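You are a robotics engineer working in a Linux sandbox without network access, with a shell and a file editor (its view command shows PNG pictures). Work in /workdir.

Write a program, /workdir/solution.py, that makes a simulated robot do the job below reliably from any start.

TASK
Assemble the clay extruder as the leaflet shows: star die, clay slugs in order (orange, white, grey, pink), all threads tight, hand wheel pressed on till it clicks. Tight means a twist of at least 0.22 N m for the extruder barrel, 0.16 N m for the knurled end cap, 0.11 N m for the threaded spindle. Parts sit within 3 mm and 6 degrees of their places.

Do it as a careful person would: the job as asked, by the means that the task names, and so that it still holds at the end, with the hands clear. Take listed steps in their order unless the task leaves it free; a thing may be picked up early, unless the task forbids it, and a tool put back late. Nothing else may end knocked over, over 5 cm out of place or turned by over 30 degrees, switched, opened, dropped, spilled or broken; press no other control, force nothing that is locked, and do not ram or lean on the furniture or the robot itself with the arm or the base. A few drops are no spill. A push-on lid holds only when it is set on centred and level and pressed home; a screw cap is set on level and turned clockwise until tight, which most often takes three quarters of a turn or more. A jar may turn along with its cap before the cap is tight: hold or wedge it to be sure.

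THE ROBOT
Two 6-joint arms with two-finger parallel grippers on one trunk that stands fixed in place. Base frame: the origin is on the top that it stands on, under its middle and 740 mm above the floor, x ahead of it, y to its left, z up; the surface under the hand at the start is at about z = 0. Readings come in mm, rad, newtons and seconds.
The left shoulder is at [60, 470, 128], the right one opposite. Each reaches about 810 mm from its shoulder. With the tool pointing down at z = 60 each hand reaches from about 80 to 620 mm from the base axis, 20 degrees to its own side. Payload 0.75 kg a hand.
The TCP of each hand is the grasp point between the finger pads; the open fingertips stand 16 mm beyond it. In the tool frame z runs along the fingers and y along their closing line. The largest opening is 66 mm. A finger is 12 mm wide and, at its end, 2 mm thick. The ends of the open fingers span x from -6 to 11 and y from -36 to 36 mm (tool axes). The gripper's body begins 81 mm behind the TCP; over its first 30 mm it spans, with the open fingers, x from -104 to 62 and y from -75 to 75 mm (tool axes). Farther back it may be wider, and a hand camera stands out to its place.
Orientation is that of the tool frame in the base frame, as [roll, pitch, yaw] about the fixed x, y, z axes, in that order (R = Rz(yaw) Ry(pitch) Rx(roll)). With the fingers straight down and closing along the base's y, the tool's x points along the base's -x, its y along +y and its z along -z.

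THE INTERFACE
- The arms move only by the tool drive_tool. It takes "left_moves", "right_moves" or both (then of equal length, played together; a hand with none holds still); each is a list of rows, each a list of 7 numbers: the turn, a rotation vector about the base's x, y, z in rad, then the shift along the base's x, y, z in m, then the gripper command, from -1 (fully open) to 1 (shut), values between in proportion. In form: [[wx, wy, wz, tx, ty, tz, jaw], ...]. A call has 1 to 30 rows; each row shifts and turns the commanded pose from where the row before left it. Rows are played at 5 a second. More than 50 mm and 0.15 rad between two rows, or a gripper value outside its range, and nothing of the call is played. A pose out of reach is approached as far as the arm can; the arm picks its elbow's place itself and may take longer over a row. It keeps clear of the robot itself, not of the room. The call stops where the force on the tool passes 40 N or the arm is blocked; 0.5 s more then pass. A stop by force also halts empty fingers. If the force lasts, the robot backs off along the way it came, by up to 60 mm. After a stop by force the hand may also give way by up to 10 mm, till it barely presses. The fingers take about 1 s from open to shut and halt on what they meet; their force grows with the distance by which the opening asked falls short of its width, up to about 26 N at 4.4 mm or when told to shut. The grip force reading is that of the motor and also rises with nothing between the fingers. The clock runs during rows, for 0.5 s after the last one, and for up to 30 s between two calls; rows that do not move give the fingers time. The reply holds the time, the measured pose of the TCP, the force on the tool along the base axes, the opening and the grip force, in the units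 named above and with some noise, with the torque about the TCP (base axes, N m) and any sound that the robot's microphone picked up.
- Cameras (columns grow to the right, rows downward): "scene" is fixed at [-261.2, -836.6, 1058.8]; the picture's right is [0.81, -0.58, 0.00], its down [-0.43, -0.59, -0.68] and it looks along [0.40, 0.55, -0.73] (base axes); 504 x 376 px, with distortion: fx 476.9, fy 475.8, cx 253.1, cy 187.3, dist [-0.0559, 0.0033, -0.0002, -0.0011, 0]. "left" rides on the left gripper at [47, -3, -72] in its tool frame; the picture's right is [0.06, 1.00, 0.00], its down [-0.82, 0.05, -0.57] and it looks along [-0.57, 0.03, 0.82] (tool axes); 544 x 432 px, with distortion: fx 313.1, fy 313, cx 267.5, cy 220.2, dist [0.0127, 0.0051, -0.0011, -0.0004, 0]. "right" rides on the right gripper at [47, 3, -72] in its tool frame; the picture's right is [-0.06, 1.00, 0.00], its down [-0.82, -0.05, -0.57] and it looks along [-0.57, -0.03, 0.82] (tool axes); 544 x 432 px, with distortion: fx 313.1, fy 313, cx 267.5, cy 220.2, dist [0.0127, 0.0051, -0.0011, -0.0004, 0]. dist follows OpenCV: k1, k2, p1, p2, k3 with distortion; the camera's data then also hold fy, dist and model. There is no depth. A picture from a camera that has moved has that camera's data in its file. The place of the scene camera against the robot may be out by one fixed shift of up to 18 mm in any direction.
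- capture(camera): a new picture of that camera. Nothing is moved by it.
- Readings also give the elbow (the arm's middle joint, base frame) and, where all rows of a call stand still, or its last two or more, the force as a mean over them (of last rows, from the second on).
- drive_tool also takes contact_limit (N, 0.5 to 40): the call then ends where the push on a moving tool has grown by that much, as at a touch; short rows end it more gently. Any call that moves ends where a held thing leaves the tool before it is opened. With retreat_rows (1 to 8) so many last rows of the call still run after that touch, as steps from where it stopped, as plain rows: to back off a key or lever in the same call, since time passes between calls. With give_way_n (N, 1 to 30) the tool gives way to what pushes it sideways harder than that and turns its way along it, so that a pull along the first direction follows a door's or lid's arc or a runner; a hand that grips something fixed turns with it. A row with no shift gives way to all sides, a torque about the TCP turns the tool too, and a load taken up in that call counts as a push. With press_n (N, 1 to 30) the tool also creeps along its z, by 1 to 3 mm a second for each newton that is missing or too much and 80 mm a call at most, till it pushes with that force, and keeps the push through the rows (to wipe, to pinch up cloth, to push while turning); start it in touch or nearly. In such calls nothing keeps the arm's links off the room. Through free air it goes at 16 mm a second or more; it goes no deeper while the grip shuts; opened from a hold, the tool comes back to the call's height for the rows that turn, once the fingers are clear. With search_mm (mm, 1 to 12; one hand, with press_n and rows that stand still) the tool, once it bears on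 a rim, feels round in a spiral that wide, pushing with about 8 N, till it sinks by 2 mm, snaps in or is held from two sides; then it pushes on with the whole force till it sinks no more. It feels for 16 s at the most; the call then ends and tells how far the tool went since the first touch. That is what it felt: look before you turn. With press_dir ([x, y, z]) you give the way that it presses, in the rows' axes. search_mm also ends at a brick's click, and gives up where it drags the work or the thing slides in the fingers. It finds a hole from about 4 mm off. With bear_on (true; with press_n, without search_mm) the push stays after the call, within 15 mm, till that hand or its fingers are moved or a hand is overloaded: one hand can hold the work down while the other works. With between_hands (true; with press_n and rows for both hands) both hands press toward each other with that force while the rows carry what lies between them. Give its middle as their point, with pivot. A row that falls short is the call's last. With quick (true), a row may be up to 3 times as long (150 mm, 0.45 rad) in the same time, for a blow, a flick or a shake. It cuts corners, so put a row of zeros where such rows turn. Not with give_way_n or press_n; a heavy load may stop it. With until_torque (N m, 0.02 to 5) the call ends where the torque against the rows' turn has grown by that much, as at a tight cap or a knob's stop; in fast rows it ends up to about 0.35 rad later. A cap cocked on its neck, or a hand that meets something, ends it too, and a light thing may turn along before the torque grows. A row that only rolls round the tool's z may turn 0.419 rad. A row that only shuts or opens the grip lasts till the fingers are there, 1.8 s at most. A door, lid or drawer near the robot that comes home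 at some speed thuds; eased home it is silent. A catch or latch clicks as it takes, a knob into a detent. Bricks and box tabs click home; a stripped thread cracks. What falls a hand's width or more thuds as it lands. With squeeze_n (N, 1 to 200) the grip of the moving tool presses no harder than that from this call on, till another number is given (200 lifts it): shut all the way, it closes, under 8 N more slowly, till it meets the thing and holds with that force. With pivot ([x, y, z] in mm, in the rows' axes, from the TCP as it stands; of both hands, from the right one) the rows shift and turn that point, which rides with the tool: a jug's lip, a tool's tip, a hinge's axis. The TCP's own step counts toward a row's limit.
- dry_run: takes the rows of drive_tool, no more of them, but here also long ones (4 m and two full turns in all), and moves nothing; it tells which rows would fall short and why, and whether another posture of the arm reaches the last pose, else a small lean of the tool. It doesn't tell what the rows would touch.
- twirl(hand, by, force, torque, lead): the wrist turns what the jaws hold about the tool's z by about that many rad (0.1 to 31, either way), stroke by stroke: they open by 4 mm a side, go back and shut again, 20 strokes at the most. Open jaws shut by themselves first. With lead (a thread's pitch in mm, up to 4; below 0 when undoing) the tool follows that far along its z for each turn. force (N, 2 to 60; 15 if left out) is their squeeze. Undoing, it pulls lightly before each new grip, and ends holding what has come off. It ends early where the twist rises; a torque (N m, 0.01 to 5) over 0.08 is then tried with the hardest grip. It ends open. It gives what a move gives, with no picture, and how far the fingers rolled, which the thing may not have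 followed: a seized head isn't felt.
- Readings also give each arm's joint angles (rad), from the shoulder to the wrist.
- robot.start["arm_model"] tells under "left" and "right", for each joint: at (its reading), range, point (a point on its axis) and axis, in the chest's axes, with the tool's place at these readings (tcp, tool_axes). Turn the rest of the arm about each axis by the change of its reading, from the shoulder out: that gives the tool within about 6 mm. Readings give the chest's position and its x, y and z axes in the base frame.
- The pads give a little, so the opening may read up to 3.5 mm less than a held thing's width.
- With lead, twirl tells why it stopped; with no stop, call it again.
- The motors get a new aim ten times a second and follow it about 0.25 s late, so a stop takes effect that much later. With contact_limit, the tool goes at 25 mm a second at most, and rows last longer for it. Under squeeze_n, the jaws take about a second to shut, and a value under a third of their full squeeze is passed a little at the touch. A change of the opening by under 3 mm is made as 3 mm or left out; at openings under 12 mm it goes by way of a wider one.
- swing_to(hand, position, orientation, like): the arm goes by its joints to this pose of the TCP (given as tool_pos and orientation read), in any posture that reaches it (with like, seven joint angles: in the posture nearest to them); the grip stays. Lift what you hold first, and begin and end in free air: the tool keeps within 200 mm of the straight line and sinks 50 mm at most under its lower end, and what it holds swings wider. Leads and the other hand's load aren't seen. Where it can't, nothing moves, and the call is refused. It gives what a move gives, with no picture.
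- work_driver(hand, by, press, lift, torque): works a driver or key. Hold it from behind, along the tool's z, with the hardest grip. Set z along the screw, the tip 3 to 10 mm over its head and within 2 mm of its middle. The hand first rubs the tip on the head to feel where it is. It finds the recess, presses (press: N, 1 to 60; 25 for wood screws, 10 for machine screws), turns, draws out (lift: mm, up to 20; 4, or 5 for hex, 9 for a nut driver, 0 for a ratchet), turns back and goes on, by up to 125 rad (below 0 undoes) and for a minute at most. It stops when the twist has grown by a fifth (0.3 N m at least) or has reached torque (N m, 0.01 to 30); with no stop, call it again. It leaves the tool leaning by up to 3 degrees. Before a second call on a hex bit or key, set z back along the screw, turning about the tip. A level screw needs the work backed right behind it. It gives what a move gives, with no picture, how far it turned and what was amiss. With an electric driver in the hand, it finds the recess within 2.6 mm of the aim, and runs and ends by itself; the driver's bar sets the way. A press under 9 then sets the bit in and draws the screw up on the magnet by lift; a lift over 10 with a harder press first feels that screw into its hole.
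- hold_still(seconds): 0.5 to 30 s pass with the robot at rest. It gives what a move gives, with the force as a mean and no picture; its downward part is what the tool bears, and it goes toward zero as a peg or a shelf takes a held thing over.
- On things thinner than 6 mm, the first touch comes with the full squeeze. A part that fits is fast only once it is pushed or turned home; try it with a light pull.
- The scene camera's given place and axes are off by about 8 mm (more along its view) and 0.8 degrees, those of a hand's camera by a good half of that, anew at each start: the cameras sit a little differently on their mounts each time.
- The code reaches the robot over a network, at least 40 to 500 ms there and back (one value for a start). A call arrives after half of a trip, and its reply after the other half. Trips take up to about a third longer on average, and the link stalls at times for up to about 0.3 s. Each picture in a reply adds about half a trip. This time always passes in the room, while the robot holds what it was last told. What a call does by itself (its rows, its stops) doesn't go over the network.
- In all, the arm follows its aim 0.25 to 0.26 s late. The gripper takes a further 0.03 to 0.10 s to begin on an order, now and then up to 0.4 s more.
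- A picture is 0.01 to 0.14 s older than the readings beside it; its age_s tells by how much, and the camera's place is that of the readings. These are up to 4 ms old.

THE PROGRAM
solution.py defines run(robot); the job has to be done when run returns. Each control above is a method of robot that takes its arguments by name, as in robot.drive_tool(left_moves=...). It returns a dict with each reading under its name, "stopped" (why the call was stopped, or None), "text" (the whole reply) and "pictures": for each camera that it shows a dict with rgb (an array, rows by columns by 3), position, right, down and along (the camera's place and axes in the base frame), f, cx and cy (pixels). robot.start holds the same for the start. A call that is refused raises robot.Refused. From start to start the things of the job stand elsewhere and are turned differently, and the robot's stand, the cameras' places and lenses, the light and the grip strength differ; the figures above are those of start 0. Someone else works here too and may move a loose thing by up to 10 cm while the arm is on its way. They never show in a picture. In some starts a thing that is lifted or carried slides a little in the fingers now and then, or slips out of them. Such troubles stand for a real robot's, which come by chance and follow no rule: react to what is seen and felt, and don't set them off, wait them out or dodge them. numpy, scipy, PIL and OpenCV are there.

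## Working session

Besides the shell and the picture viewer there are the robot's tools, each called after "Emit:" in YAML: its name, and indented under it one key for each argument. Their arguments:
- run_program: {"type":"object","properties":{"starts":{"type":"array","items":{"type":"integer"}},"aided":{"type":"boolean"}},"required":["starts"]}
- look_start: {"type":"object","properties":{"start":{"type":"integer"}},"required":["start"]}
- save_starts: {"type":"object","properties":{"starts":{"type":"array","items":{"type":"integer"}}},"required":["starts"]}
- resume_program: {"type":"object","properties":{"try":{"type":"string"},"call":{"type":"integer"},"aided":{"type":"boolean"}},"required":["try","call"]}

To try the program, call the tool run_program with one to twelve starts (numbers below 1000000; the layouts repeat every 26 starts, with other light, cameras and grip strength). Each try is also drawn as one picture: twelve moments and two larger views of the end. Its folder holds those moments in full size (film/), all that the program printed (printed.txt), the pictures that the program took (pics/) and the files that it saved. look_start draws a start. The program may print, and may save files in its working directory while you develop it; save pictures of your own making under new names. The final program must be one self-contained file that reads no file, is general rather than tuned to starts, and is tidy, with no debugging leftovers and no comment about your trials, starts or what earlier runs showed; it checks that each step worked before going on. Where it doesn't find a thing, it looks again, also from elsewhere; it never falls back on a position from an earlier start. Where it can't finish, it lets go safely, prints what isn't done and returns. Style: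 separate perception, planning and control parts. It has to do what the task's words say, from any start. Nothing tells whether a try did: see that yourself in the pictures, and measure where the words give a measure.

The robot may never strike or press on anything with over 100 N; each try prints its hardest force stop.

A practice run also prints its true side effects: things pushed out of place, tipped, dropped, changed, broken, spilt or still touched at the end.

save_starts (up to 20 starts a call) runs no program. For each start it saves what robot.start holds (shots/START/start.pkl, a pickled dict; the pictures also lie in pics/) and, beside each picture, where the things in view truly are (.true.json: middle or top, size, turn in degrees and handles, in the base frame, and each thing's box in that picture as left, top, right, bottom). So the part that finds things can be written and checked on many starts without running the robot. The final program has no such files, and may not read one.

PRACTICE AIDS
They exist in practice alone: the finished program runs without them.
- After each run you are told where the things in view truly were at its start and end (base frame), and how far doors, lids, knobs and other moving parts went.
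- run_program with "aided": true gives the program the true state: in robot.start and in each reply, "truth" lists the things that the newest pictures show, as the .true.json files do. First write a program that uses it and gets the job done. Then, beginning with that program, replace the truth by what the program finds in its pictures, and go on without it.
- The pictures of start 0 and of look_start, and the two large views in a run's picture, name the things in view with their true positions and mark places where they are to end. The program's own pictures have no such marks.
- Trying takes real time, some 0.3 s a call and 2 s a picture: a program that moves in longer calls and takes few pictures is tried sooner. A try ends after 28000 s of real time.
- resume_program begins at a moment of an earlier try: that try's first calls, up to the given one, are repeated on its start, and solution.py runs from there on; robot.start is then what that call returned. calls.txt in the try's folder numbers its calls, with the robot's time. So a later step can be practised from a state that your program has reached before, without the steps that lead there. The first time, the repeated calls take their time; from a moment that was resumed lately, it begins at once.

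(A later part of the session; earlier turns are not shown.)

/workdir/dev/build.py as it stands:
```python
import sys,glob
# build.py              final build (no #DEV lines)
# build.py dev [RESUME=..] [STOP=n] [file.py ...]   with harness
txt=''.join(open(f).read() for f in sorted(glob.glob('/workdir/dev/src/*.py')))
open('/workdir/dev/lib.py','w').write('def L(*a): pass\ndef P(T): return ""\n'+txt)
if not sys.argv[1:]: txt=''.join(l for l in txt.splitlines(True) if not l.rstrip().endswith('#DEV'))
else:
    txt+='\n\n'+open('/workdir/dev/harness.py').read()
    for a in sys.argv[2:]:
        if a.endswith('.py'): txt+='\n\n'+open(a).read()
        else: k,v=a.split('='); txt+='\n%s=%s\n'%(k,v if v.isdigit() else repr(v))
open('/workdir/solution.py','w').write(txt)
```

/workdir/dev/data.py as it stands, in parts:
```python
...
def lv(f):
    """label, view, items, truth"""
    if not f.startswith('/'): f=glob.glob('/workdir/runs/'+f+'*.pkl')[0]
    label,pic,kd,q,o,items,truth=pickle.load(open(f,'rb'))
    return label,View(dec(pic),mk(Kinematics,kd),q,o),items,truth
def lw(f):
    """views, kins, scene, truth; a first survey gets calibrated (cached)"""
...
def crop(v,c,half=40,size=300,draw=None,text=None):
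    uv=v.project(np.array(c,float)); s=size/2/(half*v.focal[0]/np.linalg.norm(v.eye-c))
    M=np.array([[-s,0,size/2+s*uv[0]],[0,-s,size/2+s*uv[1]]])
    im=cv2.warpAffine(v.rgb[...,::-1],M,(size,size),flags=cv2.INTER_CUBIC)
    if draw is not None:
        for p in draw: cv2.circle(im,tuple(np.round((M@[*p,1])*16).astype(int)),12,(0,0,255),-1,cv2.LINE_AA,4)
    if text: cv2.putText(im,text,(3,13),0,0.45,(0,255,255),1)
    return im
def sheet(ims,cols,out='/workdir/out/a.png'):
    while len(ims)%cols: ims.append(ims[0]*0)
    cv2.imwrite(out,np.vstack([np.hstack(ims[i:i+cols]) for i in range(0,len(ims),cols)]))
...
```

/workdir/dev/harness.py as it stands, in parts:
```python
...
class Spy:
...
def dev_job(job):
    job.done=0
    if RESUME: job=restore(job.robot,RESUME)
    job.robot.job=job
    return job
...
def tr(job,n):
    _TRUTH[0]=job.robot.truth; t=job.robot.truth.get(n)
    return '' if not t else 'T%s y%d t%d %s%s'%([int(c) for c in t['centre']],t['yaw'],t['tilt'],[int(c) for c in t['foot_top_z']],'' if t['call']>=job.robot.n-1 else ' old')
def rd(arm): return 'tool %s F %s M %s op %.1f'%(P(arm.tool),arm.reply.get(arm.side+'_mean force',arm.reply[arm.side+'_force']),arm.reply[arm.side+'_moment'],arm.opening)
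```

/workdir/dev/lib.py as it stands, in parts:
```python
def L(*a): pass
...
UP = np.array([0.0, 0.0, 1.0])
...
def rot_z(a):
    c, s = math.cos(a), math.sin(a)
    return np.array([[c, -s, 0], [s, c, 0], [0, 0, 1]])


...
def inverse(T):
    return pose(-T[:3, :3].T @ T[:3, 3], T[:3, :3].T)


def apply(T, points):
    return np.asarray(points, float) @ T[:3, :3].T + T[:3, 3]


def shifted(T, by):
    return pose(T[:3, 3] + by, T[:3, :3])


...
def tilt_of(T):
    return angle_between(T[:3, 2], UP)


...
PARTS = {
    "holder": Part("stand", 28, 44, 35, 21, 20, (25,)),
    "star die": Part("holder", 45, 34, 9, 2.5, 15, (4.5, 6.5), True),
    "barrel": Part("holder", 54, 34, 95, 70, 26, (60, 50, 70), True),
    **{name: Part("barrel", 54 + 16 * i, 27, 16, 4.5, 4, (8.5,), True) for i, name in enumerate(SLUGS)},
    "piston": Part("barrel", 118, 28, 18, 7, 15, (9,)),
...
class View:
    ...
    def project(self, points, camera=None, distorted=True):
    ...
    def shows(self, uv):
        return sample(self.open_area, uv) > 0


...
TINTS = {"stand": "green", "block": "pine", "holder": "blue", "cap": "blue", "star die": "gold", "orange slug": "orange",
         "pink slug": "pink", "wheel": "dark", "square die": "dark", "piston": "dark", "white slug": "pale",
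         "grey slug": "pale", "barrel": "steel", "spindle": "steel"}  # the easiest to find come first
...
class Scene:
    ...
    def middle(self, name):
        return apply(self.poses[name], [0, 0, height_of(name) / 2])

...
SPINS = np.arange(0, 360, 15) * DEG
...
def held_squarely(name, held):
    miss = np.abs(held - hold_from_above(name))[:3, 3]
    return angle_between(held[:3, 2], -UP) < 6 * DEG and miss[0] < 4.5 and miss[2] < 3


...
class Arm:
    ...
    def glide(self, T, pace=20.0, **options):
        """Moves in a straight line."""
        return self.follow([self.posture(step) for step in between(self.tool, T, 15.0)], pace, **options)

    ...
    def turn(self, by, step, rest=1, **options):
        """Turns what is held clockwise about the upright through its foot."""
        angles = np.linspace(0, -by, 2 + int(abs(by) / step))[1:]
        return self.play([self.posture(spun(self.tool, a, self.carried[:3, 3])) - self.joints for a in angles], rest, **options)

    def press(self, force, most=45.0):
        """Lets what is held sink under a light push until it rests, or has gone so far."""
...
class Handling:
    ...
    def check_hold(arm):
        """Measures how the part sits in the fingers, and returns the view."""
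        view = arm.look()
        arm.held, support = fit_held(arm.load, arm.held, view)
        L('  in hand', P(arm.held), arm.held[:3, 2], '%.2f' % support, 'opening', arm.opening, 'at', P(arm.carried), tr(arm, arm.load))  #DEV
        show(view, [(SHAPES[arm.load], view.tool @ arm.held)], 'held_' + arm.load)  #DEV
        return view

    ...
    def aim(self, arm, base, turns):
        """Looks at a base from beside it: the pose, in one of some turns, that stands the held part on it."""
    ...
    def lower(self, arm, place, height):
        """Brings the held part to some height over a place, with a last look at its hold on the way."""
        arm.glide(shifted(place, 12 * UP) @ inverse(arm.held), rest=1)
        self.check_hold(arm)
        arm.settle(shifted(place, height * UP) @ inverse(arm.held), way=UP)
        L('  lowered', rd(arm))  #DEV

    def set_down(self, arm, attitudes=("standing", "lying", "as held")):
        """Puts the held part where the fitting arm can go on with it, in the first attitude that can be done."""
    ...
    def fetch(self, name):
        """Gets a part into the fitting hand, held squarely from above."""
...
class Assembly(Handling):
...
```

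```bash
cd /workdir/runs/042_start8; cat log.txt | cut -c1-220; cd ../../dev; cat > a2.py <<'E'
from data import *
ims=[]
for f in sorted(glob.glob('/workdir/runs/'+sys.argv[1]+'/v*%s*.pkl'%(sys.argv[2] if sys.argv[2:] else ''))):
    l,v,items,t=lv(f)
    ims.append(crop(v,apply(items[0][1],[0,0,20]),50,260,text=os.path.basename(f)[:-4]))
sheet(ims,5)
E
python3 a2.py 042_start8
```

```text
up [-0.62 -0.78 -0.  ] [218.54 -99.08  71.18]
    settle right 0 [ 0.65 -0.31  2.23] [-0.15 -0.31 -0.01  0.11  0.09 -0.11] [-1  1  1  1 -1 -1]
    settle right 1 [-0.75 -0.85 -1.68] [ 0.07  0.27 -0.05 -0.04  0.33 -0.11] [-1  1  1  1 -1 -1]
    settle right 2 [ 0.24 -0.51  0.66] [-0.14 -0.15  0.09  0.17 -0.   -0.11] [-1  1  1  1 -1 -1]
there tool [215.3 -97.5  87.2] tilt 0.2 yaw -38.3 F [0.0, -0.4, 1.0] M [-0.05, 0.02, 0.02] op 46.5 T[223, -101, 66] y175 t41 [48, 84]
pinch 32 tool [216.3 -97.6  86.8] tilt 0.1 yaw -38.2 F [0.01, 0.63, 4.11] M [0.05, -0.02, -0.06] op 42.5 T[223, -101, 66] y175 t41 [48, 85]
pinch 26 tool [216.3 -97.6  86.9] tilt 0.1 yaw -38.2 F [-0.46, 0.13, 5.3] M [0.05, -0.04, -0.05] op 42.5 T[223, -101, 66] y175 t41 [47, 85]
pinch 20 tool [216.4 -97.6  86.9] tilt 0.1 yaw -38.2 F [-0.3, -0.41, 4.88] M [-0.01, -0.06, -0.04] op 42.5 T[223, -101, 66] y176 t41 [47, 85]
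pinch 14 tool [216.3 -97.6  86.9] tilt 0.3 yaw -38.2 F [-0.12, -0.28, 4.54] M [-0.02, -0.02, -0.05] op 42.5 T[223, -101, 66] y176 t41 [47, 85]
pinch 0 tool [217.2 -98.5  86.8] tilt 0.2 yaw -38.2 F [-0.04, -0.5, 4.59] M [0.04, 0.01, -0.01] op 42.2 T[223, -101, 66] y176 t41 [47, 85]
  #180 drive_tool {} STOPPED stopped in row 3 (right hand): the held thing left the tool; the commanded pose is now the measured one
stopped in row 3 (right hand): the held thing left the tool; the commanded pose is now the measured one
lift tool [ 216.2 -100.4   91.3] tilt 0.8 yaw -38.4 F [0.5, 0.5, -1.5] M [0.0, -0.05, 0.01] op 31.9 T[223, -101, 66] y176 t41 [47, 85]
lift tool [ 215.2 -102.8   99.7] tilt 1.3 yaw -38.3 F [-1.22, -1.77, 0.79] M [0.01, -0.03, 0.02] op 0.0 T[223, -101, 66] y176 t41 [47, 84]
lift tool [ 214.6 -102.7  104.5] tilt 1.7 yaw -38.4 F [-0.25, -0.89, -1.46] M [0.03, -0.04, -0.04] op 0.0 T[223, -101, 66] y176 t41 [47, 84]
```

View /workdir/out/a.png

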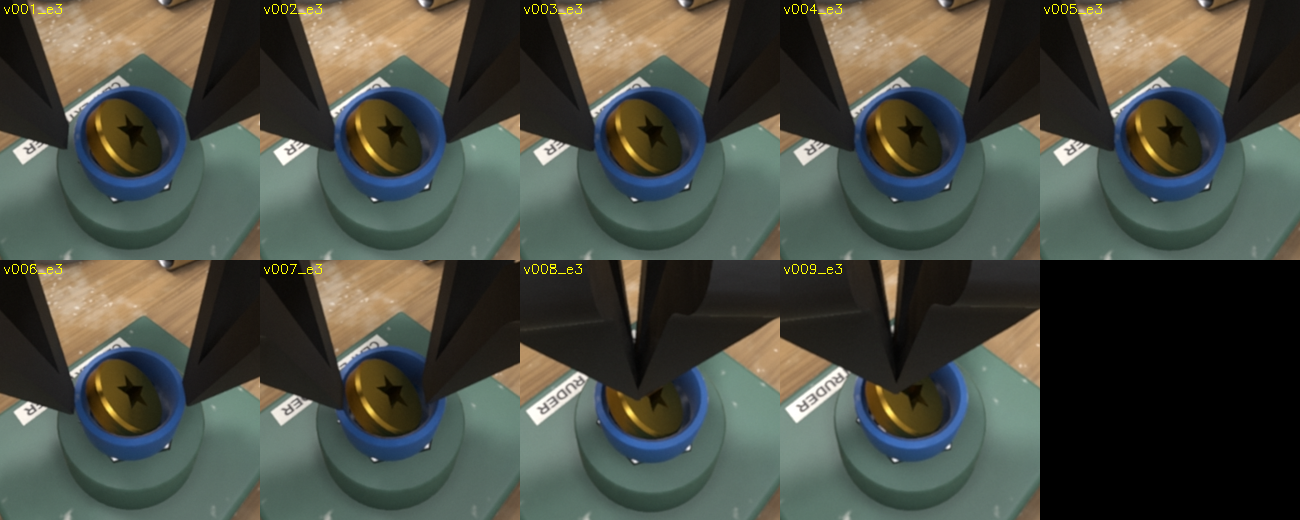

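```bash
cd /workdir/dev; grep CHECKPOINT ../runs/040_start8/log.txt; cat > q1.py <<'E'
import dataclasses
def run(robot):
    PARTS['star die']=dataclasses.replace(PARTS['star die'],tips=4.5)
    robot=Spy(robot); job=dev_job(Assembly(robot)); arm=job.fitter; sc=job.scene; n='star die'
    job.fetch(n)
    for e in ((0,0),(0,1.2),(0,-1.2),(1.2,0),(-1.2,0),(0,2.2),(0,-2.2),(2.2,0),(-2.2,0)):
        place=job.aim(arm,'holder',[rot_z(s) for s in SPINS])
        if not held_squarely(n,arm.held):
            job.set_down(arm); job.fetch(n); place=job.aim(arm,'holder',[rot_z(s) for s in SPINS])
        tool=place@inverse(arm.held); p2=shifted(place,tool[:3,:3]@[*e,0])
        job.lower(arm,p2,1.0)
        def st(tag): L('==',e,tag,np.round(tool[:3,:3].T@(arm.carried-place)[:3,3]*[1,1,-1],1),'tilt %.1f'%np.degrees(tilt_of(arm.carried)),rd(arm),tr(job,n),tr(job,'holder'))
        st('over')
        arm.press(2); st('pressed')
        job.check_hold(arm); st('seen')
        arm.turn(0.2,0.05,rest=2,press_n=2); st('turned')
        job.check_hold(arm); st('seen')
        arm.glide(shifted(arm.tool,25*UP))
E
python3 build.py dev RESUME=040_start8/s03 q1.py
```

```text
CHECKPOINT s01 call 34 t 29.8 cpu 19 22:57:12
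CHECKPOINT s02 call 104 t 206.4 cpu 30 22:59:48
CHECKPOINT s03 call 142 t 284.6 cpu 32 23:01:05
CHECKPOINT s04 call 162 t 325.5 cpu 33 23:01:50
```

Emit:
resume_program:
  try: "040_start8"
  call: 142
  aided: true

```text
start 8: the program ran to its end; ended at 515 s after 128 calls; force stops 0; side effects: gun die is still touched; picture: runs/043_start8/film.png
truly, at the start (base frame, mm): cast extruder stand middle [301.0, 0.0, 31.0], turned -90.0 degrees; six-sided die holder middle [83.0, 88.0, 18.0], turned 31.0 degrees; star die middle [166.0, 85.0, 14.0], turned -100.0 degrees; orange clay slug middle [149.0, -240.0, 14.0], turned 1.0 degrees; white clay slug middle [178.0, -347.0, 17.0], turned 163.0 degrees; grey clay slug middle [255.0, -207.0, 17.0], turned 151.0 degrees; pink clay slug middle [404.0, -50.0, 17.0], turned -57.0 degrees; extruder piston middle [279.0, -345.0, 18.0], turned -133.0 degrees; extruder barrel middle [404.0, 56.0, 26.0], turned 165.0 degrees; knurled end cap middle [312.0, -199.0, 21.0], turned 98.0 degrees; threaded spindle middle [319.0, -285.0, 20.0], turned 116.0 degrees; hand wheel middle [373.0, 328.0, 19.0], turned -25.0 degrees; extruder ware board middle [321.0, 0.0, 5.0], turned -90.0 degrees; spindle block middle [391.0, -270.0, 32.0], turned -90.0 degrees; clay extruder leaflet middle [594.0, 0.0, 133.0], turned -90.0 degrees; square die middle [241.0, 325.0, 14.0], turned -90.0 degrees
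truly, at the end (base frame, mm): cast extruder stand middle [224.0, -100.0, 31.0], turned -89.0 degrees; six-sided die holder middle [224.0, -100.0, 55.0], turned -29.0 degrees; star die middle [225.0, -103.0, 94.0], turned 175.0 degrees; orange clay slug middle [148.0, -241.0, 14.0], turned 0.0 degrees; white clay slug middle [177.0, -348.0, 17.0], turned 163.0 degrees; grey clay slug middle [254.0, -208.0, 17.0], turned 151.0 degrees; pink clay slug middle [403.0, -51.0, 17.0], turned -57.0 degrees; extruder barrel middle [121.0, 94.0, 17.0], turned -10.0 degrees; knurled end cap middle [311.0, -200.0, 21.0], turned 98.0 degrees; hand wheel middle [372.0, 327.0, 19.0], turned -25.0 degrees; extruder ware board middle [320.0, -1.0, 5.0], turned -90.0 degrees; spindle block middle [390.0, -271.0, 32.0], turned -90.0 degrees; square die middle [240.0, 324.0, 14.0], turned -90.0 degrees; clay extruder leaflet middle [594.0, 0.0, 133.0], turned -90.0 degrees; terracotta pinch bowl middle [616.0, 503.0, 26.0], turned -90.0 degrees
```

```bash
cd /workdir/runs/043_start8; grep "^==\|aim\|STOPP" log.txt | sed 's/tool \[[^]]*\] tilt//; s/yaw [-0-9.]* //; s/M \[[^]]*\]//; s/ old//g' | cut -c1-200
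```

```text
  aim holder [218.6 -99.1  36.1] tilt 0.0 moved [ 0.65 -0.68 -0.06] 0.70 T[224, -100, 55] y-29 t0 [37, 72]
== (0, 0) over [-0.1 -0.1  0.1] tilt 0.2  1.1 F [-0.6, -0.2, 0.9]  op 33.2 T[225, -100, 76] y168 t1 [71, 81] T[224, -100, 55] y-29 t0 [37, 72]
== (0, 0) pressed [ 0.4 -0.2 -3.4] tilt 0.2  1.1 F [-0.42, 1.25, 2.79]  op 33.5 T[225, -100, 72] y168 t1 [68, 77] T[224, -100, 55] y-29 t1 [37, 73]
== (0, 0) seen [ 2.3 -0.  -1.1] tilt 2.5  1.1 F [-0.42, 1.25, 2.79]  op 33.5 T[225, -100, 72] y168 t1 [68, 77] T[224, -100, 55] y-29 t1 [37, 73]
== (0, 0) turned [ 2.6  0.4 -1.1] tilt 2.5  1.2 F [-1.0, -0.27, 0.74]  op 33.2 T[225, -100, 73] y157 t1 [68, 77] T[224, -100, 55] y-29 t0 [37, 72]
== (0, 0) seen [ 2.7  0.4 -0.9] tilt 2.4  1.2 F [-1.0, -0.27, 0.74]  op 33.2 T[225, -100, 73] y157 t1 [68, 77] T[224, -100, 55] y-29 t0 [37, 72]
  aim holder [218.6 -99.   36.4] tilt 0.0 moved [0.01 0.09 0.2 ] 0.69 T[224, -100, 55] y-29 t0 [37, 72]
== (0, 1.2) over [-0.2  0.8 -0.1] tilt 0.1  1.8 F [-0.3, 0.1, -0.1]  op 33.2 T[225, -99, 76] y168 t2 [71, 81] T[224, -100, 55] y-29 t0 [37, 72]
== (0, 1.2) pressed [ 0.6  0.4 -3.3] tilt 0.4  2.0 F [-0.19, -0.01, 2.13]  op 33.2 T[224, -100, 73] y168 t2 [68, 78] T[225, -99, 55] y-29 t0 [37, 72]
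== (0, 1.2) seen [ 1.   0.4 -2.8] tilt 0.9  2.0 F [-0.19, -0.01, 2.13]  op 33.2 T[224, -100, 73] y168 t2 [68, 78] T[225, -99, 55] y-29 t0 [37, 72]
== (0, 1.2) turned [ 1.6  0.9 -2.7] tilt 0.9  2.1 F [-0.69, -0.12, 0.13]  op 33.2 T[224, -100, 73] y157 t2 [68, 78] T[224, -100, 55] y-31 t1 [37, 73]
== (0, 1.2) seen [ 2.   1.2 -2. ] tilt 1.4  2.1 F [-0.69, -0.12, 0.13]  op 33.2 T[224, -100, 73] y157 t2 [68, 78] T[224, -100, 55] y-31 t1 [37, 73]
  aim holder [217.9 -98.8  36.3] tilt 0.0 moved [-0.69  0.26  0.14] 0.70 T[224, -100, 55] y-29 t0 [37, 72]
== (0, -1.2) over [ 0.3 -1.4  0. ] tilt 0.1  2.1 F [-0.8, 0.1, 0.6]  op 33.2 T[226, -100, 76] y-176 t1 [71, 81] T[224, -100, 55] y-29 t0 [37, 72]
== (0, -1.2) pressed [ 0.6 -0.8 -4. ] tilt 0.2  2.1 F [-0.86, 0.97, 3.26]  op 33.2 T[225, -100, 72] y-176 t1 [67, 77] T[225, -100, 55] y-29 t1 [37, 73]
== (0, -1.2) seen [ 0.6 -0.9 -4.1] tilt 0.1  2.1 F [-0.86, 0.97, 3.26]  op 33.2 T[225, -100, 72] y-176 t1 [67, 77] T[225, -100, 55] y-29 t1 [37, 73]
== (0, -1.2) turned [ 0.7 -0.3 -3.9] tilt 0.2  2.1 F [-1.57, 0.07, 1.72]  op 33.2 T[225, -100, 72] y173 t1 [67, 77] T[224, -99, 55] y-32 t0 [37, 72]
== (0, -1.2) seen [ 0.8 -0.3 -3.5] tilt 0.4  2.1 F [-1.57, 0.07, 1.72]  op 33.2 T[225, -100, 72] y173 t1 [67, 77] T[224, -99, 55] y-32 t0 [37, 72]
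  aim holder [218.2 -99.1  36.3] tilt 0.0 moved [ 0.3  -0.38  0.11] 0.67 T[224, -100, 55] y-29 t0 [37, 72]
== (1.2, 0) over [1.3 0.2 1.3] tilt 0.4  2.2 F [-0.3, 0.3, 0.0]  op 33.2 T[224, -101, 77] y-175 t1 [72, 82] T[224, -100, 55] y-29 t0 [37, 72]
== (1.2, 0) pressed [ 0.9  0.4 -3.7] tilt 0.5  2.1 F [-0.46, 1.74, 2.69]  op 33.2 T[224, -101, 72] y-175 t1 [67, 77] T[224, -100, 55] y-29 t1 [37, 73]
== (1.2, 0) seen [ 1.   0.3 -3.6] tilt 0.2  2.1 F [-0.46, 1.74, 2.69]  op 33.2 T[224, -101, 72] y-175 t1 [67, 77] T[224, -100, 55] y-29 t1 [37, 73]
== (1.2, 0) turned [ 1.3  0.7 -3.5] tilt 0.3  2.1 F [0.04, 0.88, 1.33]  op 33.2 T[224, -101, 72] y174 t1 [67, 77] T[224, -100, 55] y-29 t1 [37, 73]
== (1.2, 0) seen [ 1.5  0.6 -3.1] tilt 0.1  2.1 F [0.04, 0.88, 1.33]  op 33.2 T[224, -101, 72] y174 t1 [67, 77] T[224, -100, 55] y-29 t1 [37, 73]
  aim holder [218.1 -99.   36.3] tilt 0.0 moved [-0.14  0.16  0.12] 0.69 T[224, -100, 55] y-29 t0 [37, 72]
== (-1.2, 0) over [-0.9 -0.2  0.6] tilt 0.3  3.0 F [0.2, 0.0, 0.6]  op 33.2 T[225, -99, 76] y-174 t1 [71, 81] T[224, -100, 55] y-29 t0 [37, 72]
== (-1.2, 0) pressed [-0.8 -0.2 -3.7] tilt 0.4  3.1 F [-0.58, -0.03, 2.77]  op 33.2 T[225, -99, 72] y-174 t1 [67, 77] T[224, -99, 55] y-29 t0 [37, 72]
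== (-1.2, 0) seen [-1.  -0.3 -3.8] tilt 0.4  3.1 F [-0.58, -0.03, 2.77]  op 33.2 T[225, -99, 72] y-174 t1 [67, 77] T[224, -99, 55] y-29 t0 [37, 72]
== (-1.2, 0) turned [ 0.2 -0.1 -3.6] tilt 0.7  3.2 F [-0.01, -0.26, 2.83]  op 33.2 T[224, -100, 72] y174 t1 [67, 77] T[224, -99, 55] y-32 t0 [37, 72]
== (-1.2, 0) seen [ 0.4  0.  -3.4] tilt 0.5  3.2 F [-0.01, -0.26, 2.83]  op 33.2 T[224, -100, 72] y174 t1 [67, 77] T[224, -99, 55] y-32 t0 [37, 72]
  aim holder [218.1 -98.8  36.4] tilt 0.0 moved [0.04 0.17 0.26] 0.69 T[224, -100, 55] y-29 t0 [37, 72]
== (0, 2.2) over [0.1 2.7 0.4] tilt 0.2  3.2 F [0.0, 0.0, 0.4]  op 33.2 T[222, -98, 76] y171 t1 [72, 81] T[224, -100, 55] y-29 t0 [37, 72]
== (0, 2.2) pressed [ 0.5  1.5 -3.7] tilt 0.2  3.3 F [-0.21, -0.42, 3.52]  op 33.2 T[223, -99, 73] y171 t1 [68, 78] T[224, -99, 55] y-29 t1 [37, 73]
== (0, 2.2) seen [ 0.5  1.6 -3.5] tilt 0.3  3.3 F [-0.21, -0.42, 3.52]  op 33.2 T[223, -99, 73] y171 t1 [68, 78] T[224, -99, 55] y-29 t1 [37, 73]
== (0, 2.2) turned [ 1.   1.3 -3.5] tilt 0.4  3.2 F [0.06, 0.33, 0.19]  op 33.2 T[223, -100, 73] y159 t1 [68, 77] T[224, -100, 55] y-29 t1 [37, 72]
== (0, 2.2) seen [ 1.4  1.5 -2.9] tilt 0.9  3.2 F [0.06, 0.33, 0.19]  op 33.2 T[223, -100, 73] y159 t1 [68, 77] T[224, -100, 55] y-29 t0 [37, 72]
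  aim holder [217.9 -99.   36.2] tilt 0.0 moved [-0.21 -0.16  0.04] 0.68 T[224, -100, 55] y-29 t0 [37, 72]
== (0, -2.2) over [-0.3 -2.1  0.9] tilt 0.5  2.3 F [0.3, -0.3, 0.4]  op 33.2 T[226, -100, 77] y-174 t1 [72, 82] T[224, -100, 55] y-29 t0 [37, 72]
== (0, -2.2) pressed [-0.3 -1.5 -3.1] tilt 0.6  2.1 F [-1.26, 0.38, 2.22]  op 33.2 T[226, -100, 73] y-174 t1 [68, 78] T[225, -100, 55] y-29 t1 [37, 73]
== (0, -2.2) seen [-0.3 -1.6 -3.1] tilt 0.9  2.1 F [-1.26, 0.38, 2.22]  op 33.2 T[226, -100, 73] y-174 t1 [68, 78] T[225, -100, 55] y-29 t1 [37, 73]
== (0, -2.2) turned [ 0.6 -0.3 -3.9] tilt 0.5  2.5 F [-1.47, -0.15, 2.36]  op 33.2 T[225, -100, 72] y175 t1 [67, 77] T[224, -100, 55] y-31 t0 [37, 72]
== (0, -2.2) seen [ 0.8 -0.2 -3.6] tilt 0.3  2.5 F [-1.47, -0.15, 2.36]  op 33.2 T[225, -100, 72] y175 t1 [67, 77] T[224, -100, 55] y-31 t0 [37, 72]
  aim holder [218.1 -99.4  36.5] tilt 0.0 moved [ 0.19 -0.43  0.34] 0.69 T[224, -100, 55] y-29 t0 [37, 72]
== (2.2, 0) over [2.2 0.6 1.5] tilt 0.1  3.3 F [0.7, 0.5, -0.8]  op 33.2 T[223, -101, 78] y171 t2 [73, 83] T[224, -100, 55] y-29 t0 [37, 72]
== (2.2, 0) pressed [ 0.6  0.8 -4. ] tilt 0.2  2.9 F [0.3, 1.05, 3.53]  op 33.2 T[224, -101, 72] y171 t1 [67, 77] T[224, -100, 55] y-29 t0 [37, 72]
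== (2.2, 0) seen [ 1.   0.8 -3.4] tilt 0.5  2.9 F [0.3, 1.05, 3.53]  op 33.2 T[224, -101, 72] y171 t1 [67, 77] T[224, -100, 55] y-29 t0 [37, 72]
== (2.2, 0) turned [ 1.3  1.  -3.3] tilt 0.4  2.8 F [0.21, 1.04, 1.44]  op 33.2 T[224, -101, 72] y160 t2 [67, 78] T[224, -100, 55] y-29 t0 [37, 72]
== (2.2, 0) seen [ 1.4  1.1 -2.9] tilt 0.4  2.8 F [0.21, 1.04, 1.44]  op 33.2 T[224, -101, 72] y160 t2 [67, 78] T[224, -100, 55] y-29 t0 [37, 72]
  aim holder [218.2 -99.4  36.2] tilt 0.0 moved [ 0.11  0.01 -0.01] 0.67 T[224, -100, 55] y-29 t0 [37, 72]
== (-2.2, 0) over [-1.7 -0.3  0.3] tilt 0.1  5.0 F [-0.7, 0.5, 1.0]  op 33.2 T[225, -98, 76] y-173 t2 [71, 81] T[224, -100, 55] y-29 t0 [37, 72]
== (-2.2, 0) pressed [-0.5 -0.3 -3.6] tilt 0.3  5.3 F [-0.34, 0.22, 2.82]  op 33.2 T[225, -100, 72] y-174 t1 [67, 77] T[225, -100, 55] y-29 t1 [37, 72]
== (-2.2, 0) seen [ 1.4 -0.2 -1. ] tilt 2.0  5.3 F [-0.34, 0.22, 2.82]  op 33.2 T[225, -100, 72] y-174 t1 [67, 77] T[225, -100, 55] y-29 t1 [37, 72]
== (-2.2, 0) turned [ 2.   0.7 -1.1] tilt 2.2  5.1 F [-0.29, 0.24, 1.53]  op 33.2 T[225, -100, 72] y175 t2 [67, 77] T[224, -100, 55] y-32 t0 [37, 72]
== (-2.2, 0) seen [ 2.1  0.8 -0.9] tilt 1.8  5.1 F [-0.29, 0.24, 1.53]  op 33.2 T[225, -100, 72] y175 t2 [67, 77] T[224, -100, 55] y-32 t0 [37, 72]
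```

```bash
cd /workdir/dev; cat src/50_find.py
```

```text
# ======================================================================================
# Perception: colours
# ======================================================================================

TINTS = {"stand": "green", "block": "pine", "holder": "blue", "cap": "blue", "star die": "gold", "orange slug": "orange",
         "pink slug": "pink", "wheel": "dark", "square die": "dark", "piston": "dark", "white slug": "pale",
         "grey slug": "pale", "barrel": "steel", "spindle": "steel"}  # the easiest to find come first
PALE_SLUGS = ("white slug", "grey slug")
MAP_STEP = 2.5
MAP_RANGE = (30, 700), (-560, 520)


def ramp(x, low, high):
    return np.clip((x - low) / (high - low), 0, 1)


def against_wood(view):
    """Redness, blueness and lightness of each pixel, as logarithms against the wood about it."""
    if view.colours is None:
        r, g, b = cv2.split(np.log(view.smooth + 6))
        red, blue = r - g, b - g
        warm = (red > 0.08) & (blue < -0.15) & (view.open_area > 0)
        if warm.any():
            red, blue = red - np.median(red[warm]), blue - np.median(blue[warm])
        wood = (np.hypot(red, blue) < 0.06) * view.open_area.astype(np.float32) + 1e-4
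        total, count = (cv2.GaussianBlur(cv2.resize(a, None, fx=1 / 8, fy=1 / 8, interpolation=cv2.INTER_AREA), (0, 0), 6)
                        for a in (g * wood, wood))
        view.colours = cv2.merge([red, blue, g - cv2.resize(total / count, g.shape[::-1])])
    return view.colours


def share_of(tint, colours):
    """How much some colours have of a tint, from 0 to 1."""
    red, blue, light = np.moveaxis(colours, -1, 0)
    cool, green = blue - red, ramp(-red - blue, 0.08, 0.18) * ramp(-red, 0.26, 0.36)
    neutral = ramp(cool, 0.85, 0.7) * (1 - green)
    plain = neutral * ramp(cool, 0.25, 0.42) * ramp(red, -0.04, -0.13)
    return {
        "green": lambda: green,
        "blue": lambda: ramp(cool, 0.7, 0.95) * (1 - green),
        "pink": lambda: ramp(red + blue, 0.17, 0.28) * ramp(blue, 0.2, 0.3) * ramp(cool, 0.7, 0.6),
        "orange": lambda: ramp(red + 0.4 * blue, 0.05, 0.14) * ramp(blue, 0.25, 0.17),
        "gold": lambda: np.maximum(ramp(blue, -0.1, -0.25),
                                   0.7 * ramp(light, 0.2, 0.35) * ramp(red, -0.08, -0.15) * ramp(red + blue, 0.12, 0.02)),
        "dark": lambda: plain * ramp(light, 0.03, -0.12),
        "pale": lambda: plain * ramp(light, -0.08, 0.06),
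        "steel": lambda: neutral * ramp(cool, 0.1, 0.35),
        "pine": lambda: ramp(light, 0.15, 0.35) * ramp(np.abs(blue), 0.2, 0.1),
        "shade": lambda: ramp(light, -0.2, -0.5),
        "odd": lambda: np.maximum(ramp(np.hypot(red, blue), 0.12, 0.25) * ramp(light, 0.1, -0.05),
                                  ramp(np.hypot(red, blue), 0.3, 0.4)),
    }[tint]()


def looks(name, T):
    """The shape and the tint by which a thing is known. An upright barrel mirrors the table, but for its mouth."""
    if name == "barrel" and on_end(T):
        return BARREL_MOUTHS[int(T[2, 2] > 0)], "shade"
    return SHAPES[name], TINTS[name]


def silhouette(shape, T, view):
    mask = np.zeros(view.open_area.shape, np.uint8)
    for solid in shape:
        corners = apply(T, solid.corners)
        if ((corners - view.eye) @ view.camera[:3, 2]).min() < 15:
            corners = np.vstack([corners, apply(T, solid.edges[:, :3])])
            corners = corners[(corners - view.eye) @ view.camera[:3, 2] > 15]
        if len(corners) > 2:
            cv2.fillConvexPoly(mask, cv2.convexHull(np.round(view.project(corners, distorted=False)).astype(np.int32)), 1)
    return mask


def unexplained(scene, view):
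    """The pixels that show neither the robot nor any of the things that have been found."""
    covered = sum(silhouette(shape, T, view) for shape, T in scene.bodies())
    return view.open_area * (cv2.dilate(covered, np.ones((5, 5))) == 0)


def tint_contrast(name, T, views):
    """How much more of its tint there is within a thing's outline than in a band about it."""
    (shape, tint), sums = looks(name, T), np.zeros((2, 2))
    for view in views:
        mask = silhouette(shape, T, view)
        for row, area in zip(sums, (cv2.erode(mask, np.ones((3, 3))), cv2.dilate(mask, np.ones((15, 15))) - mask)):
            values = share_of(tint, against_wood(view)[(area & view.open_area) > 0])
            row += values.sum(), len(values)
    inside, outside = sums[:, 0] / np.maximum(sums[:, 1], 1)
    return inside - 0.7 * outside


def exposures(views):
    """How bright each picture is against the others (as a logarithm), from the wood that they share."""
    grid = ground_grid((100, 520), (-440, 440), 8.0, BOARD[2]).reshape(-1, 3)
    logs = np.full((len(views), len(grid)), np.nan)
    for row, view in zip(logs, views):
        uv = view.project(grid)
        green, off_wood = sample(view.smooth, uv)[:, 1], np.hypot(*sample(against_wood(view), uv).T[:2])
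        good = view.shows(uv) & (green < 240) & (off_wood < 0.15) & (np.linalg.norm(grid - view.eye, axis=1) < 450)
        row[good] = np.log(green[good] + 6)
    each, rows = np.eye(len(views)), [np.r_[np.ones(len(views)), 0]]
    for i, j in itertools.combinations(range(len(views)), 2):
        steps = (logs[i] - logs[j])[np.isfinite(logs[i] - logs[j])]
        if len(steps) > 30:
            rows.append(np.sqrt(len(steps)) * np.r_[each[i] - each[j], np.median(steps)])
    return dict(zip(views, np.linalg.lstsq(np.array(rows)[:, :-1], np.array(rows)[:, -1], rcond=None)[0]))


def slug_top(T):
    return apply(T, 8 * UP) + np.vstack([ring(radius, 8, 12) for radius in (3, 6)])


def lightness(T, exposure):
    """How light a slug's upper side is, against the wood about it and in itself."""
    clear, burnt = [], []
    for view in best_views(list(exposure), "white slug", T, 8):
        uv = view.project(slug_top(T))
        if view.shows(uv).all():
            green = np.median(sample(view.smooth, uv)[:, 1])
            value = np.median(sample(against_wood(view), uv)[:, 2]) + 2 * (np.log(green + 6) - exposure[view])
            (clear if green < 246 else burnt).append(value)
    return np.median(clear) if clear else max(burnt, default=0.0) + 0.3


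def tint_from_above(views, masks, tint, z):
    """A map of the table with a tint's mean over all views at one height, and the views' weight."""
    grid = ground_grid(*MAP_RANGE, MAP_STEP, z)
    total, weights = np.zeros((2, *grid.shape[:2]), np.float32)
    for view, mask in zip(views, masks):
        uv = view.project(grid).astype(np.float32)
        weight = cv2.remap(mask, uv, None, cv2.INTER_NEAREST) * ramp(np.linalg.norm(grid - view.eye, axis=-1), 600, 250)
        seen = weight > 0
        total[seen] += weight[seen] * share_of(tint, cv2.remap(against_wood(view), uv, None, cv2.INTER_LINEAR)[seen])
        weights += weight
    return grid, total / (weights + 0.05), weights


# ======================================================================================
# Perception: finding the things
# ======================================================================================


def about_middle(name, middle, R):
    return pose(middle, R) @ pose([0, 0, -height_of(name) / 2])


def resting(name, point, R, level):
    """The pose of a thing that is turned by R and touches a level, with its middle over a point."""
    T = about_middle(name, [*point[:2], 0], R)
    lowest = min(apply(T, solid.corners)[:, 2].min() for solid in SHAPES[name])
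    return shifted(T, (level - min(lowest, T[2, 3])) * UP)


def lying(yaw, name=None):
    return rot_z(yaw * DEG) @ rot_y((83.5 if name == "spindle" else 90) * DEG)


def laid(scene, name, T):
    """How a long part comes to rest on the board, the table or both, where a pose has it lie."""
    along, slopes = np.linspace(0, height_of(name), 55), np.linspace(-0.4, 0.4, 81)
    floors = np.array([scene.level(apply(T, at * UP), name) + max(
        solid.high[0] for solid in SHAPES[name] if solid.low[2] <= at <= solid.high[2]) for at in along])
    heights = (floors - slopes[:, None] * (along - BALANCE[name])).max(1)
    R = turn_onto(T[:3, 2], unit(T[:3, 2] * [1, 1, 0]) + slopes[heights.argmin()] * UP) @ T[:3, :3]
    return pose([*apply(T, BALANCE[name] * UP)[:2], heights.min()], R) @ pose(-BALANCE[name] * UP)


def outlines_from_above(name):
    """Sets of orientations in which a thing may rest and looks alike from above, each with the height to look at."""
    if name == "barrel":
        return [([lying(yaw) for yaw in range(0, 180, 6)], 26), ([np.eye(3)], 102)]
    if name == "spindle":
        return [([lying(yaw, name) for yaw in range(0, 360, 5)], 18)]
    turns = [rot_z(yaw * DEG) for yaw in range(0, {"stand": 180, "block": 90}.get(name, 1), 10)]
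    return [(turns, {"block": 50, "holder": 36, "star die": 14, "square die": 16}.get(name, 23))]


def footprint(name, R):
    """A filter that answers to a thing's outline from above, with nothing like it about."""
    outlines = [apply(about_middle(name, [0, 0, 0], R), solid.corners)[:, :2] / MAP_STEP for solid in SHAPES[name]]
    half = int(max(np.abs(o).max() for o in outlines)) + 7
    mask = np.zeros((2 * half + 1,) * 2, np.uint8)
    for outline in outlines:
        cv2.fillConvexPoly(mask, cv2.convexHull(np.round(outline[:, ::-1] + half).astype(np.int32)), 1)
    band = cv2.dilate(mask, np.ones((11, 11))) - cv2.dilate(mask, np.ones((3, 3)))
    return (mask / mask.sum() - band / band.sum()).astype(np.float32)


def within_reach(points):
    """Which points of the table lie where a hand can get to."""
    x, y = points[..., 0], np.abs(points[..., 1])
    return (np.hypot(x - 60, y - 470) < 720) & (np.hypot(x, y) > 85) & (x < 645) & (y < 525) & ((x > 180) | (y < 345))


def guesses(scene, name, map_of):
    """Rough poses where the maps of the table show something like a thing."""
    for turns, height in outlines_from_above(name):
        grid, votes, _ = map_of(looks(name, pose(R=turns[0]))[1], height)
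        answers = np.array([cv2.filter2D(votes, -1, footprint(name, R)) for R in turns])
        best = answers.max(0) * within_reach(grid)
        peaks = np.argwhere((best == cv2.dilate(best, np.ones((13, 13)))) & (best > max(0.12, 0.35 * best.max())))
        for row, col in sorted(peaks, key=lambda p: -best[tuple(p)])[:6]:
            point = grid[row, col].astype(float)
            yield resting(name, point, turns[answers[:, row, col].argmax()], scene.level(point, name))
    if name == "spindle" and "block" in scene.poses:
        yield pose(apply(scene.poses["block"], BLOCK_FLOOR * UP))


def attitudes(scene, name, T, slack):
    """The ways in which a thing may rest near a guess: a pose, how far off it may be, and how likely it is."""
    middle, width = apply(T, [0, 0, height_of(name) / 2]), 2 * max(solid.high[0] for solid in SHAPES[name])
    level, at_edge = scene.level(middle, name), abs(scene.inside_board(middle)) < width / 2 + 3
    if name not in PARTS:
        yield T, (slack, slack, 0.5, 0, 0, 1.3 * slack * (name != "square die")), 1.0
    elif name in BALANCE and on_end(T):
        yield T, (slack, slack, 0.5, 0, 0, 0), 1.0
    elif name in BALANCE:
        yield laid(scene, name, T), (2.2 * slack, slack, 0.7, 0, 0.7, 4), 1.0
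        yield T, (2.2 * slack, slack, 0.6 * slack, 0, 0.8 * slack, 4), 0.8
    else:
        for z in {level, 0.0, BOARD[2]} if at_edge else {level}:
            yield resting(name, middle, np.eye(3), z), (slack, slack, 0.5, 0, 0, 0), 1.0
        for slope in (20, 31, 42) if at_edge else ():
            R = turn_onto(np.array([1.0, 0, 0]), scene.off_board(middle)) @ rot_y(slope * DEG)
            yield resting(name, middle, R, 0.0), (slack, slack, 0.7, 1.5, 5, 0), 0.96
        for yaw in range(0, 180, 30) if name in SLUGS else ():
            yield resting(name, middle, lying(yaw), level), (slack, slack, 1, 0, 0, 15), 0.85


def best_views(views, name, T, count=5):
    """The views that show most of a thing from nearest by."""
    points = apply(T, np.vstack([solid.corners for solid in SHAPES[name]]))

    def merit(view):
        return view.shows(view.project(points)).mean() / np.linalg.norm(points.mean(0) - view.eye)
    return sorted((v for v in views if merit(v) > 0), key=merit, reverse=True)[:count]


def refine(scene, name, guess, views, slack):
    """Fits a thing that rests within slack mm of a guess: its pose and how well it fits (0 to 1)."""
    middle = apply(guess, [0, 0, height_of(name) / 2])
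    views, fits = best_views(views, name, guess), []
    others = [(SHAPES[n], T) for n, T in scene.poses.items()
              if n not in (name, "board") and np.linalg.norm(T[:2, 3] - middle[:2]) < 130]
    for T, spread, likely in attitudes(scene, name, guess, slack):
        about = pose(apply(T, [0, 0, height_of(name) / 2]), rot_z(math.atan2(T[1, 2], T[0, 2])))
        T, support = fit_shape(SHAPES[name], T, views, spread, others, about, TINTS[name])
        fits.append((support * likely, len(fits), T))
    support, _, T = max(fits)
    return T, support * float(ramp(tint_contrast(name, T, views), 0.0, 0.45))


def find_board(specks, views):
    """The board's pose, roughly from the heights of the table's specks, then from its edges."""
    high = specks[:, 2] > BOARD[2] / 2
    centres = ground_grid((250, 450), (-150, 150), 4.0, 0.0).reshape(-1, 3).astype(float)
    wrong = (np.all(np.abs(specks[:, :2] - centres[:, None, :2]) < BOARD[:2] / 2, axis=2) != high).sum(1)
    return fit_shape(SHAPES["board"], pose(centres[wrong <= wrong.min() + 2].mean(0)), views, (10, 16, 0, 0, 0, 2))[0]


def find_leaflet(views):
    """The leaflet's pose, from the wide pale face behind the board; None if it isn't seen."""
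    grid, votes, _ = tint_from_above(views, [view.open_area for view in views], "pale", 3.0)
    width, depth = int(420 / MAP_STEP), int(25 / MAP_STEP)
    step = np.full((2 * depth + 1, width + 2 * depth + 1), -1.0, np.float32)
    step[depth:, depth:-depth] = 1
    answer = cv2.filter2D(votes, -1, step / (width * depth))
    row, col = np.unravel_index(answer.argmax(), answer.shape)
    if answer[row, col] < 0.2:
        return None
    return fit_shape(SHAPES["leaflet"], pose([*grid[row, col, :2], 0]), views, (6, 10, 0, 0, 0, 3))[0]


def find_group(scene, views, names):
    """Finds things of one tint, the best fits first."""
    masks = [unexplained(scene, view) for view in views]
    map_of = cache(partial(tint_from_above, views, masks))
    fits = [(name, *refine(scene, name, T, views, 5)) for name in names for T in guesses(scene, name, map_of)]
    scene.fits = getattr(scene, 'fits', []) + fits  #DEV
    for name, T, quality in sorted(fits, key=lambda fit: -fit[2]):
        middle = apply(T, [0, 0, height_of(name) / 2])
        ruled_out = any(n == name and np.linalg.norm(middle - place) < 15 for n, place in scene.ruled_out)
        if quality > 0.33 and name not in scene.poses and not ruled_out and scene.gaps(np.r_[middle, 0][None])[0] > 3:
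            scene.poses[name] = T
            scene.quality[name] = quality  #DEV


def find_things(scene, views, names):
    """Looks for these things in the views and enters those that it finds in the scene."""
    if "stand" in names and scene.assembled:
        bare = Scene()
        bare.poses["board"] = scene.poses["board"]
        find_group(bare, views, ["stand"])
        scene.move("stand", bare.poses.get("stand", scene.poses["stand"]))
        names = [name for name in names if name != "stand"]
    before = {name: scene.poses.pop(name) for name in names if name in scene.poses}
    for _, group in itertools.groupby((n for n in TINTS if n in names), key=lambda n: (TINTS[n], n == "spindle")):
        find_group(scene, views, list(group))
    for name in scene.ends_known & set(before) & set(scene.poses):
        if before[name][:3, 2] @ scene.poses[name][:3, 2] < 0:
            scene.poses[name] = upended(name, scene.poses[name])
    if set(PALE_SLUGS) <= set(names):  # they can be told apart only side by side
        found = [scene.poses.pop(name) for name in PALE_SLUGS if name in scene.poses]
        if len(found) == 2:
            scene.lights = [lightness(T, exposures(views)) / 3 for T in found]  #DEV
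            scene.poses.update(zip(PALE_SLUGS, sorted(found, key=partial(lightness, exposure=exposures(views)), reverse=True)))


def find_clutter(scene, views):
    """Points on whatever else stands on the table."""
    grid, votes, weights = tint_from_above(views, [unexplained(scene, view) for view in views], "odd", 30.0)
    solid = cv2.morphologyEx(((votes > 0.75) & (weights > 0.5)).astype(np.uint8), cv2.MORPH_OPEN, np.ones((7, 7)))
    points = grid[::4, ::4][solid[::4, ::4] > 0].astype(float)
    points = np.array([p for p in points if scene.gaps(np.r_[p, 0][None])[0] > 15]).reshape(-1, 3)
    return np.vstack([points + [0, 0, rise] for rise in (-15, 10, 35)])
```

```bash
cd /workdir/dev; cat > a3.py <<'E'
from data import *
views,kins,sc,truth=lw(sys.argv[1]); n=sys.argv[2]
sh=np.median([sc.middle(k)-truth[k]['centre'] for k in sc.poses if k in truth and k in TINTS],0)
c=np.array(truth[n]['centre'])+sh*[1,1,0]; print(truth[n],sh)
vs=[v for v in views if v.shows(v.project(c))]
vs=sorted(vs,key=lambda v:np.linalg.norm(v.eye-c))[:8]
sheet([crop(v,c,float(sys.argv[3]) if sys.argv[3:] else 80,300) for v in vs],4)
E
python3 a3.py 040_start8/w040 barrel 90
```

```text
{'name': 'extruder barrel', 'centre': [269.0, -28.0, 42.0], 'size': [34.0, 34.0, 95.0], 'yaw': 159.0, 'tilt': 83, 'foot_top_z': [12.0, 71.0], 'call': 300} [-7.38  0.82 -0.2 ]Traceback (most recent call last):
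  File "/workdir/dev/a3.py", line 5, in <module>
    vs=[v for v in views if v.shows(v.project(c))]
                            ~~~~~~~^^^^^^^^^^^^^^
  File "/workdir/dev/lib.py", line 408, in shows
    return sample(self.open_area, uv) > 0
           ~~~~~~^^^^^^^^^^^^^^^^^^^^
  File "/workdir/dev/lib.py", line 351, in sample
    return values.reshape(-1, *image.shape[2:])[:len(flat)].reshape(*np.shape(uv)[:-1], *image.shape[2:])
           ~~~~~~~~~~~~~~~~~~~~~~~~~~~~~~~~~~~~~~~~~~~~~~~~~~~~~~~~^^^^^^^^^^^^^^^^^^^^^^^^^^^^^^^^^^^^^^
TypeError: reshape() takes exactly 1 argument (0 given)
```

View /workdir/out/a.png

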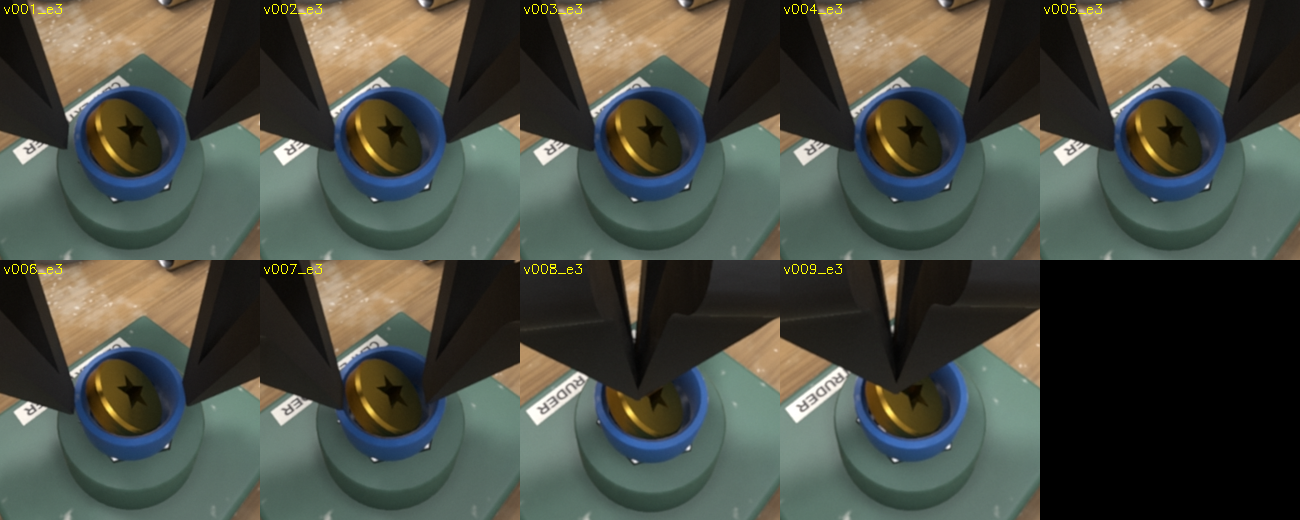

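```bash
cd /workdir/dev; sed -i 's/v.shows(v.project(c))\]/v.shows(v.project(c[None]))[0]]/' a3.py; python3 a3.py 040_start8/w040 barrel 90
```

```text
{'name': 'extruder barrel', 'centre': [269.0, -28.0, 42.0], 'size': [34.0, 34.0, 95.0], 'yaw': 159.0, 'tilt': 83, 'foot_top_z': [12.0, 71.0], 'call': 300} [-7.38  0.82 -0.2 ]
```

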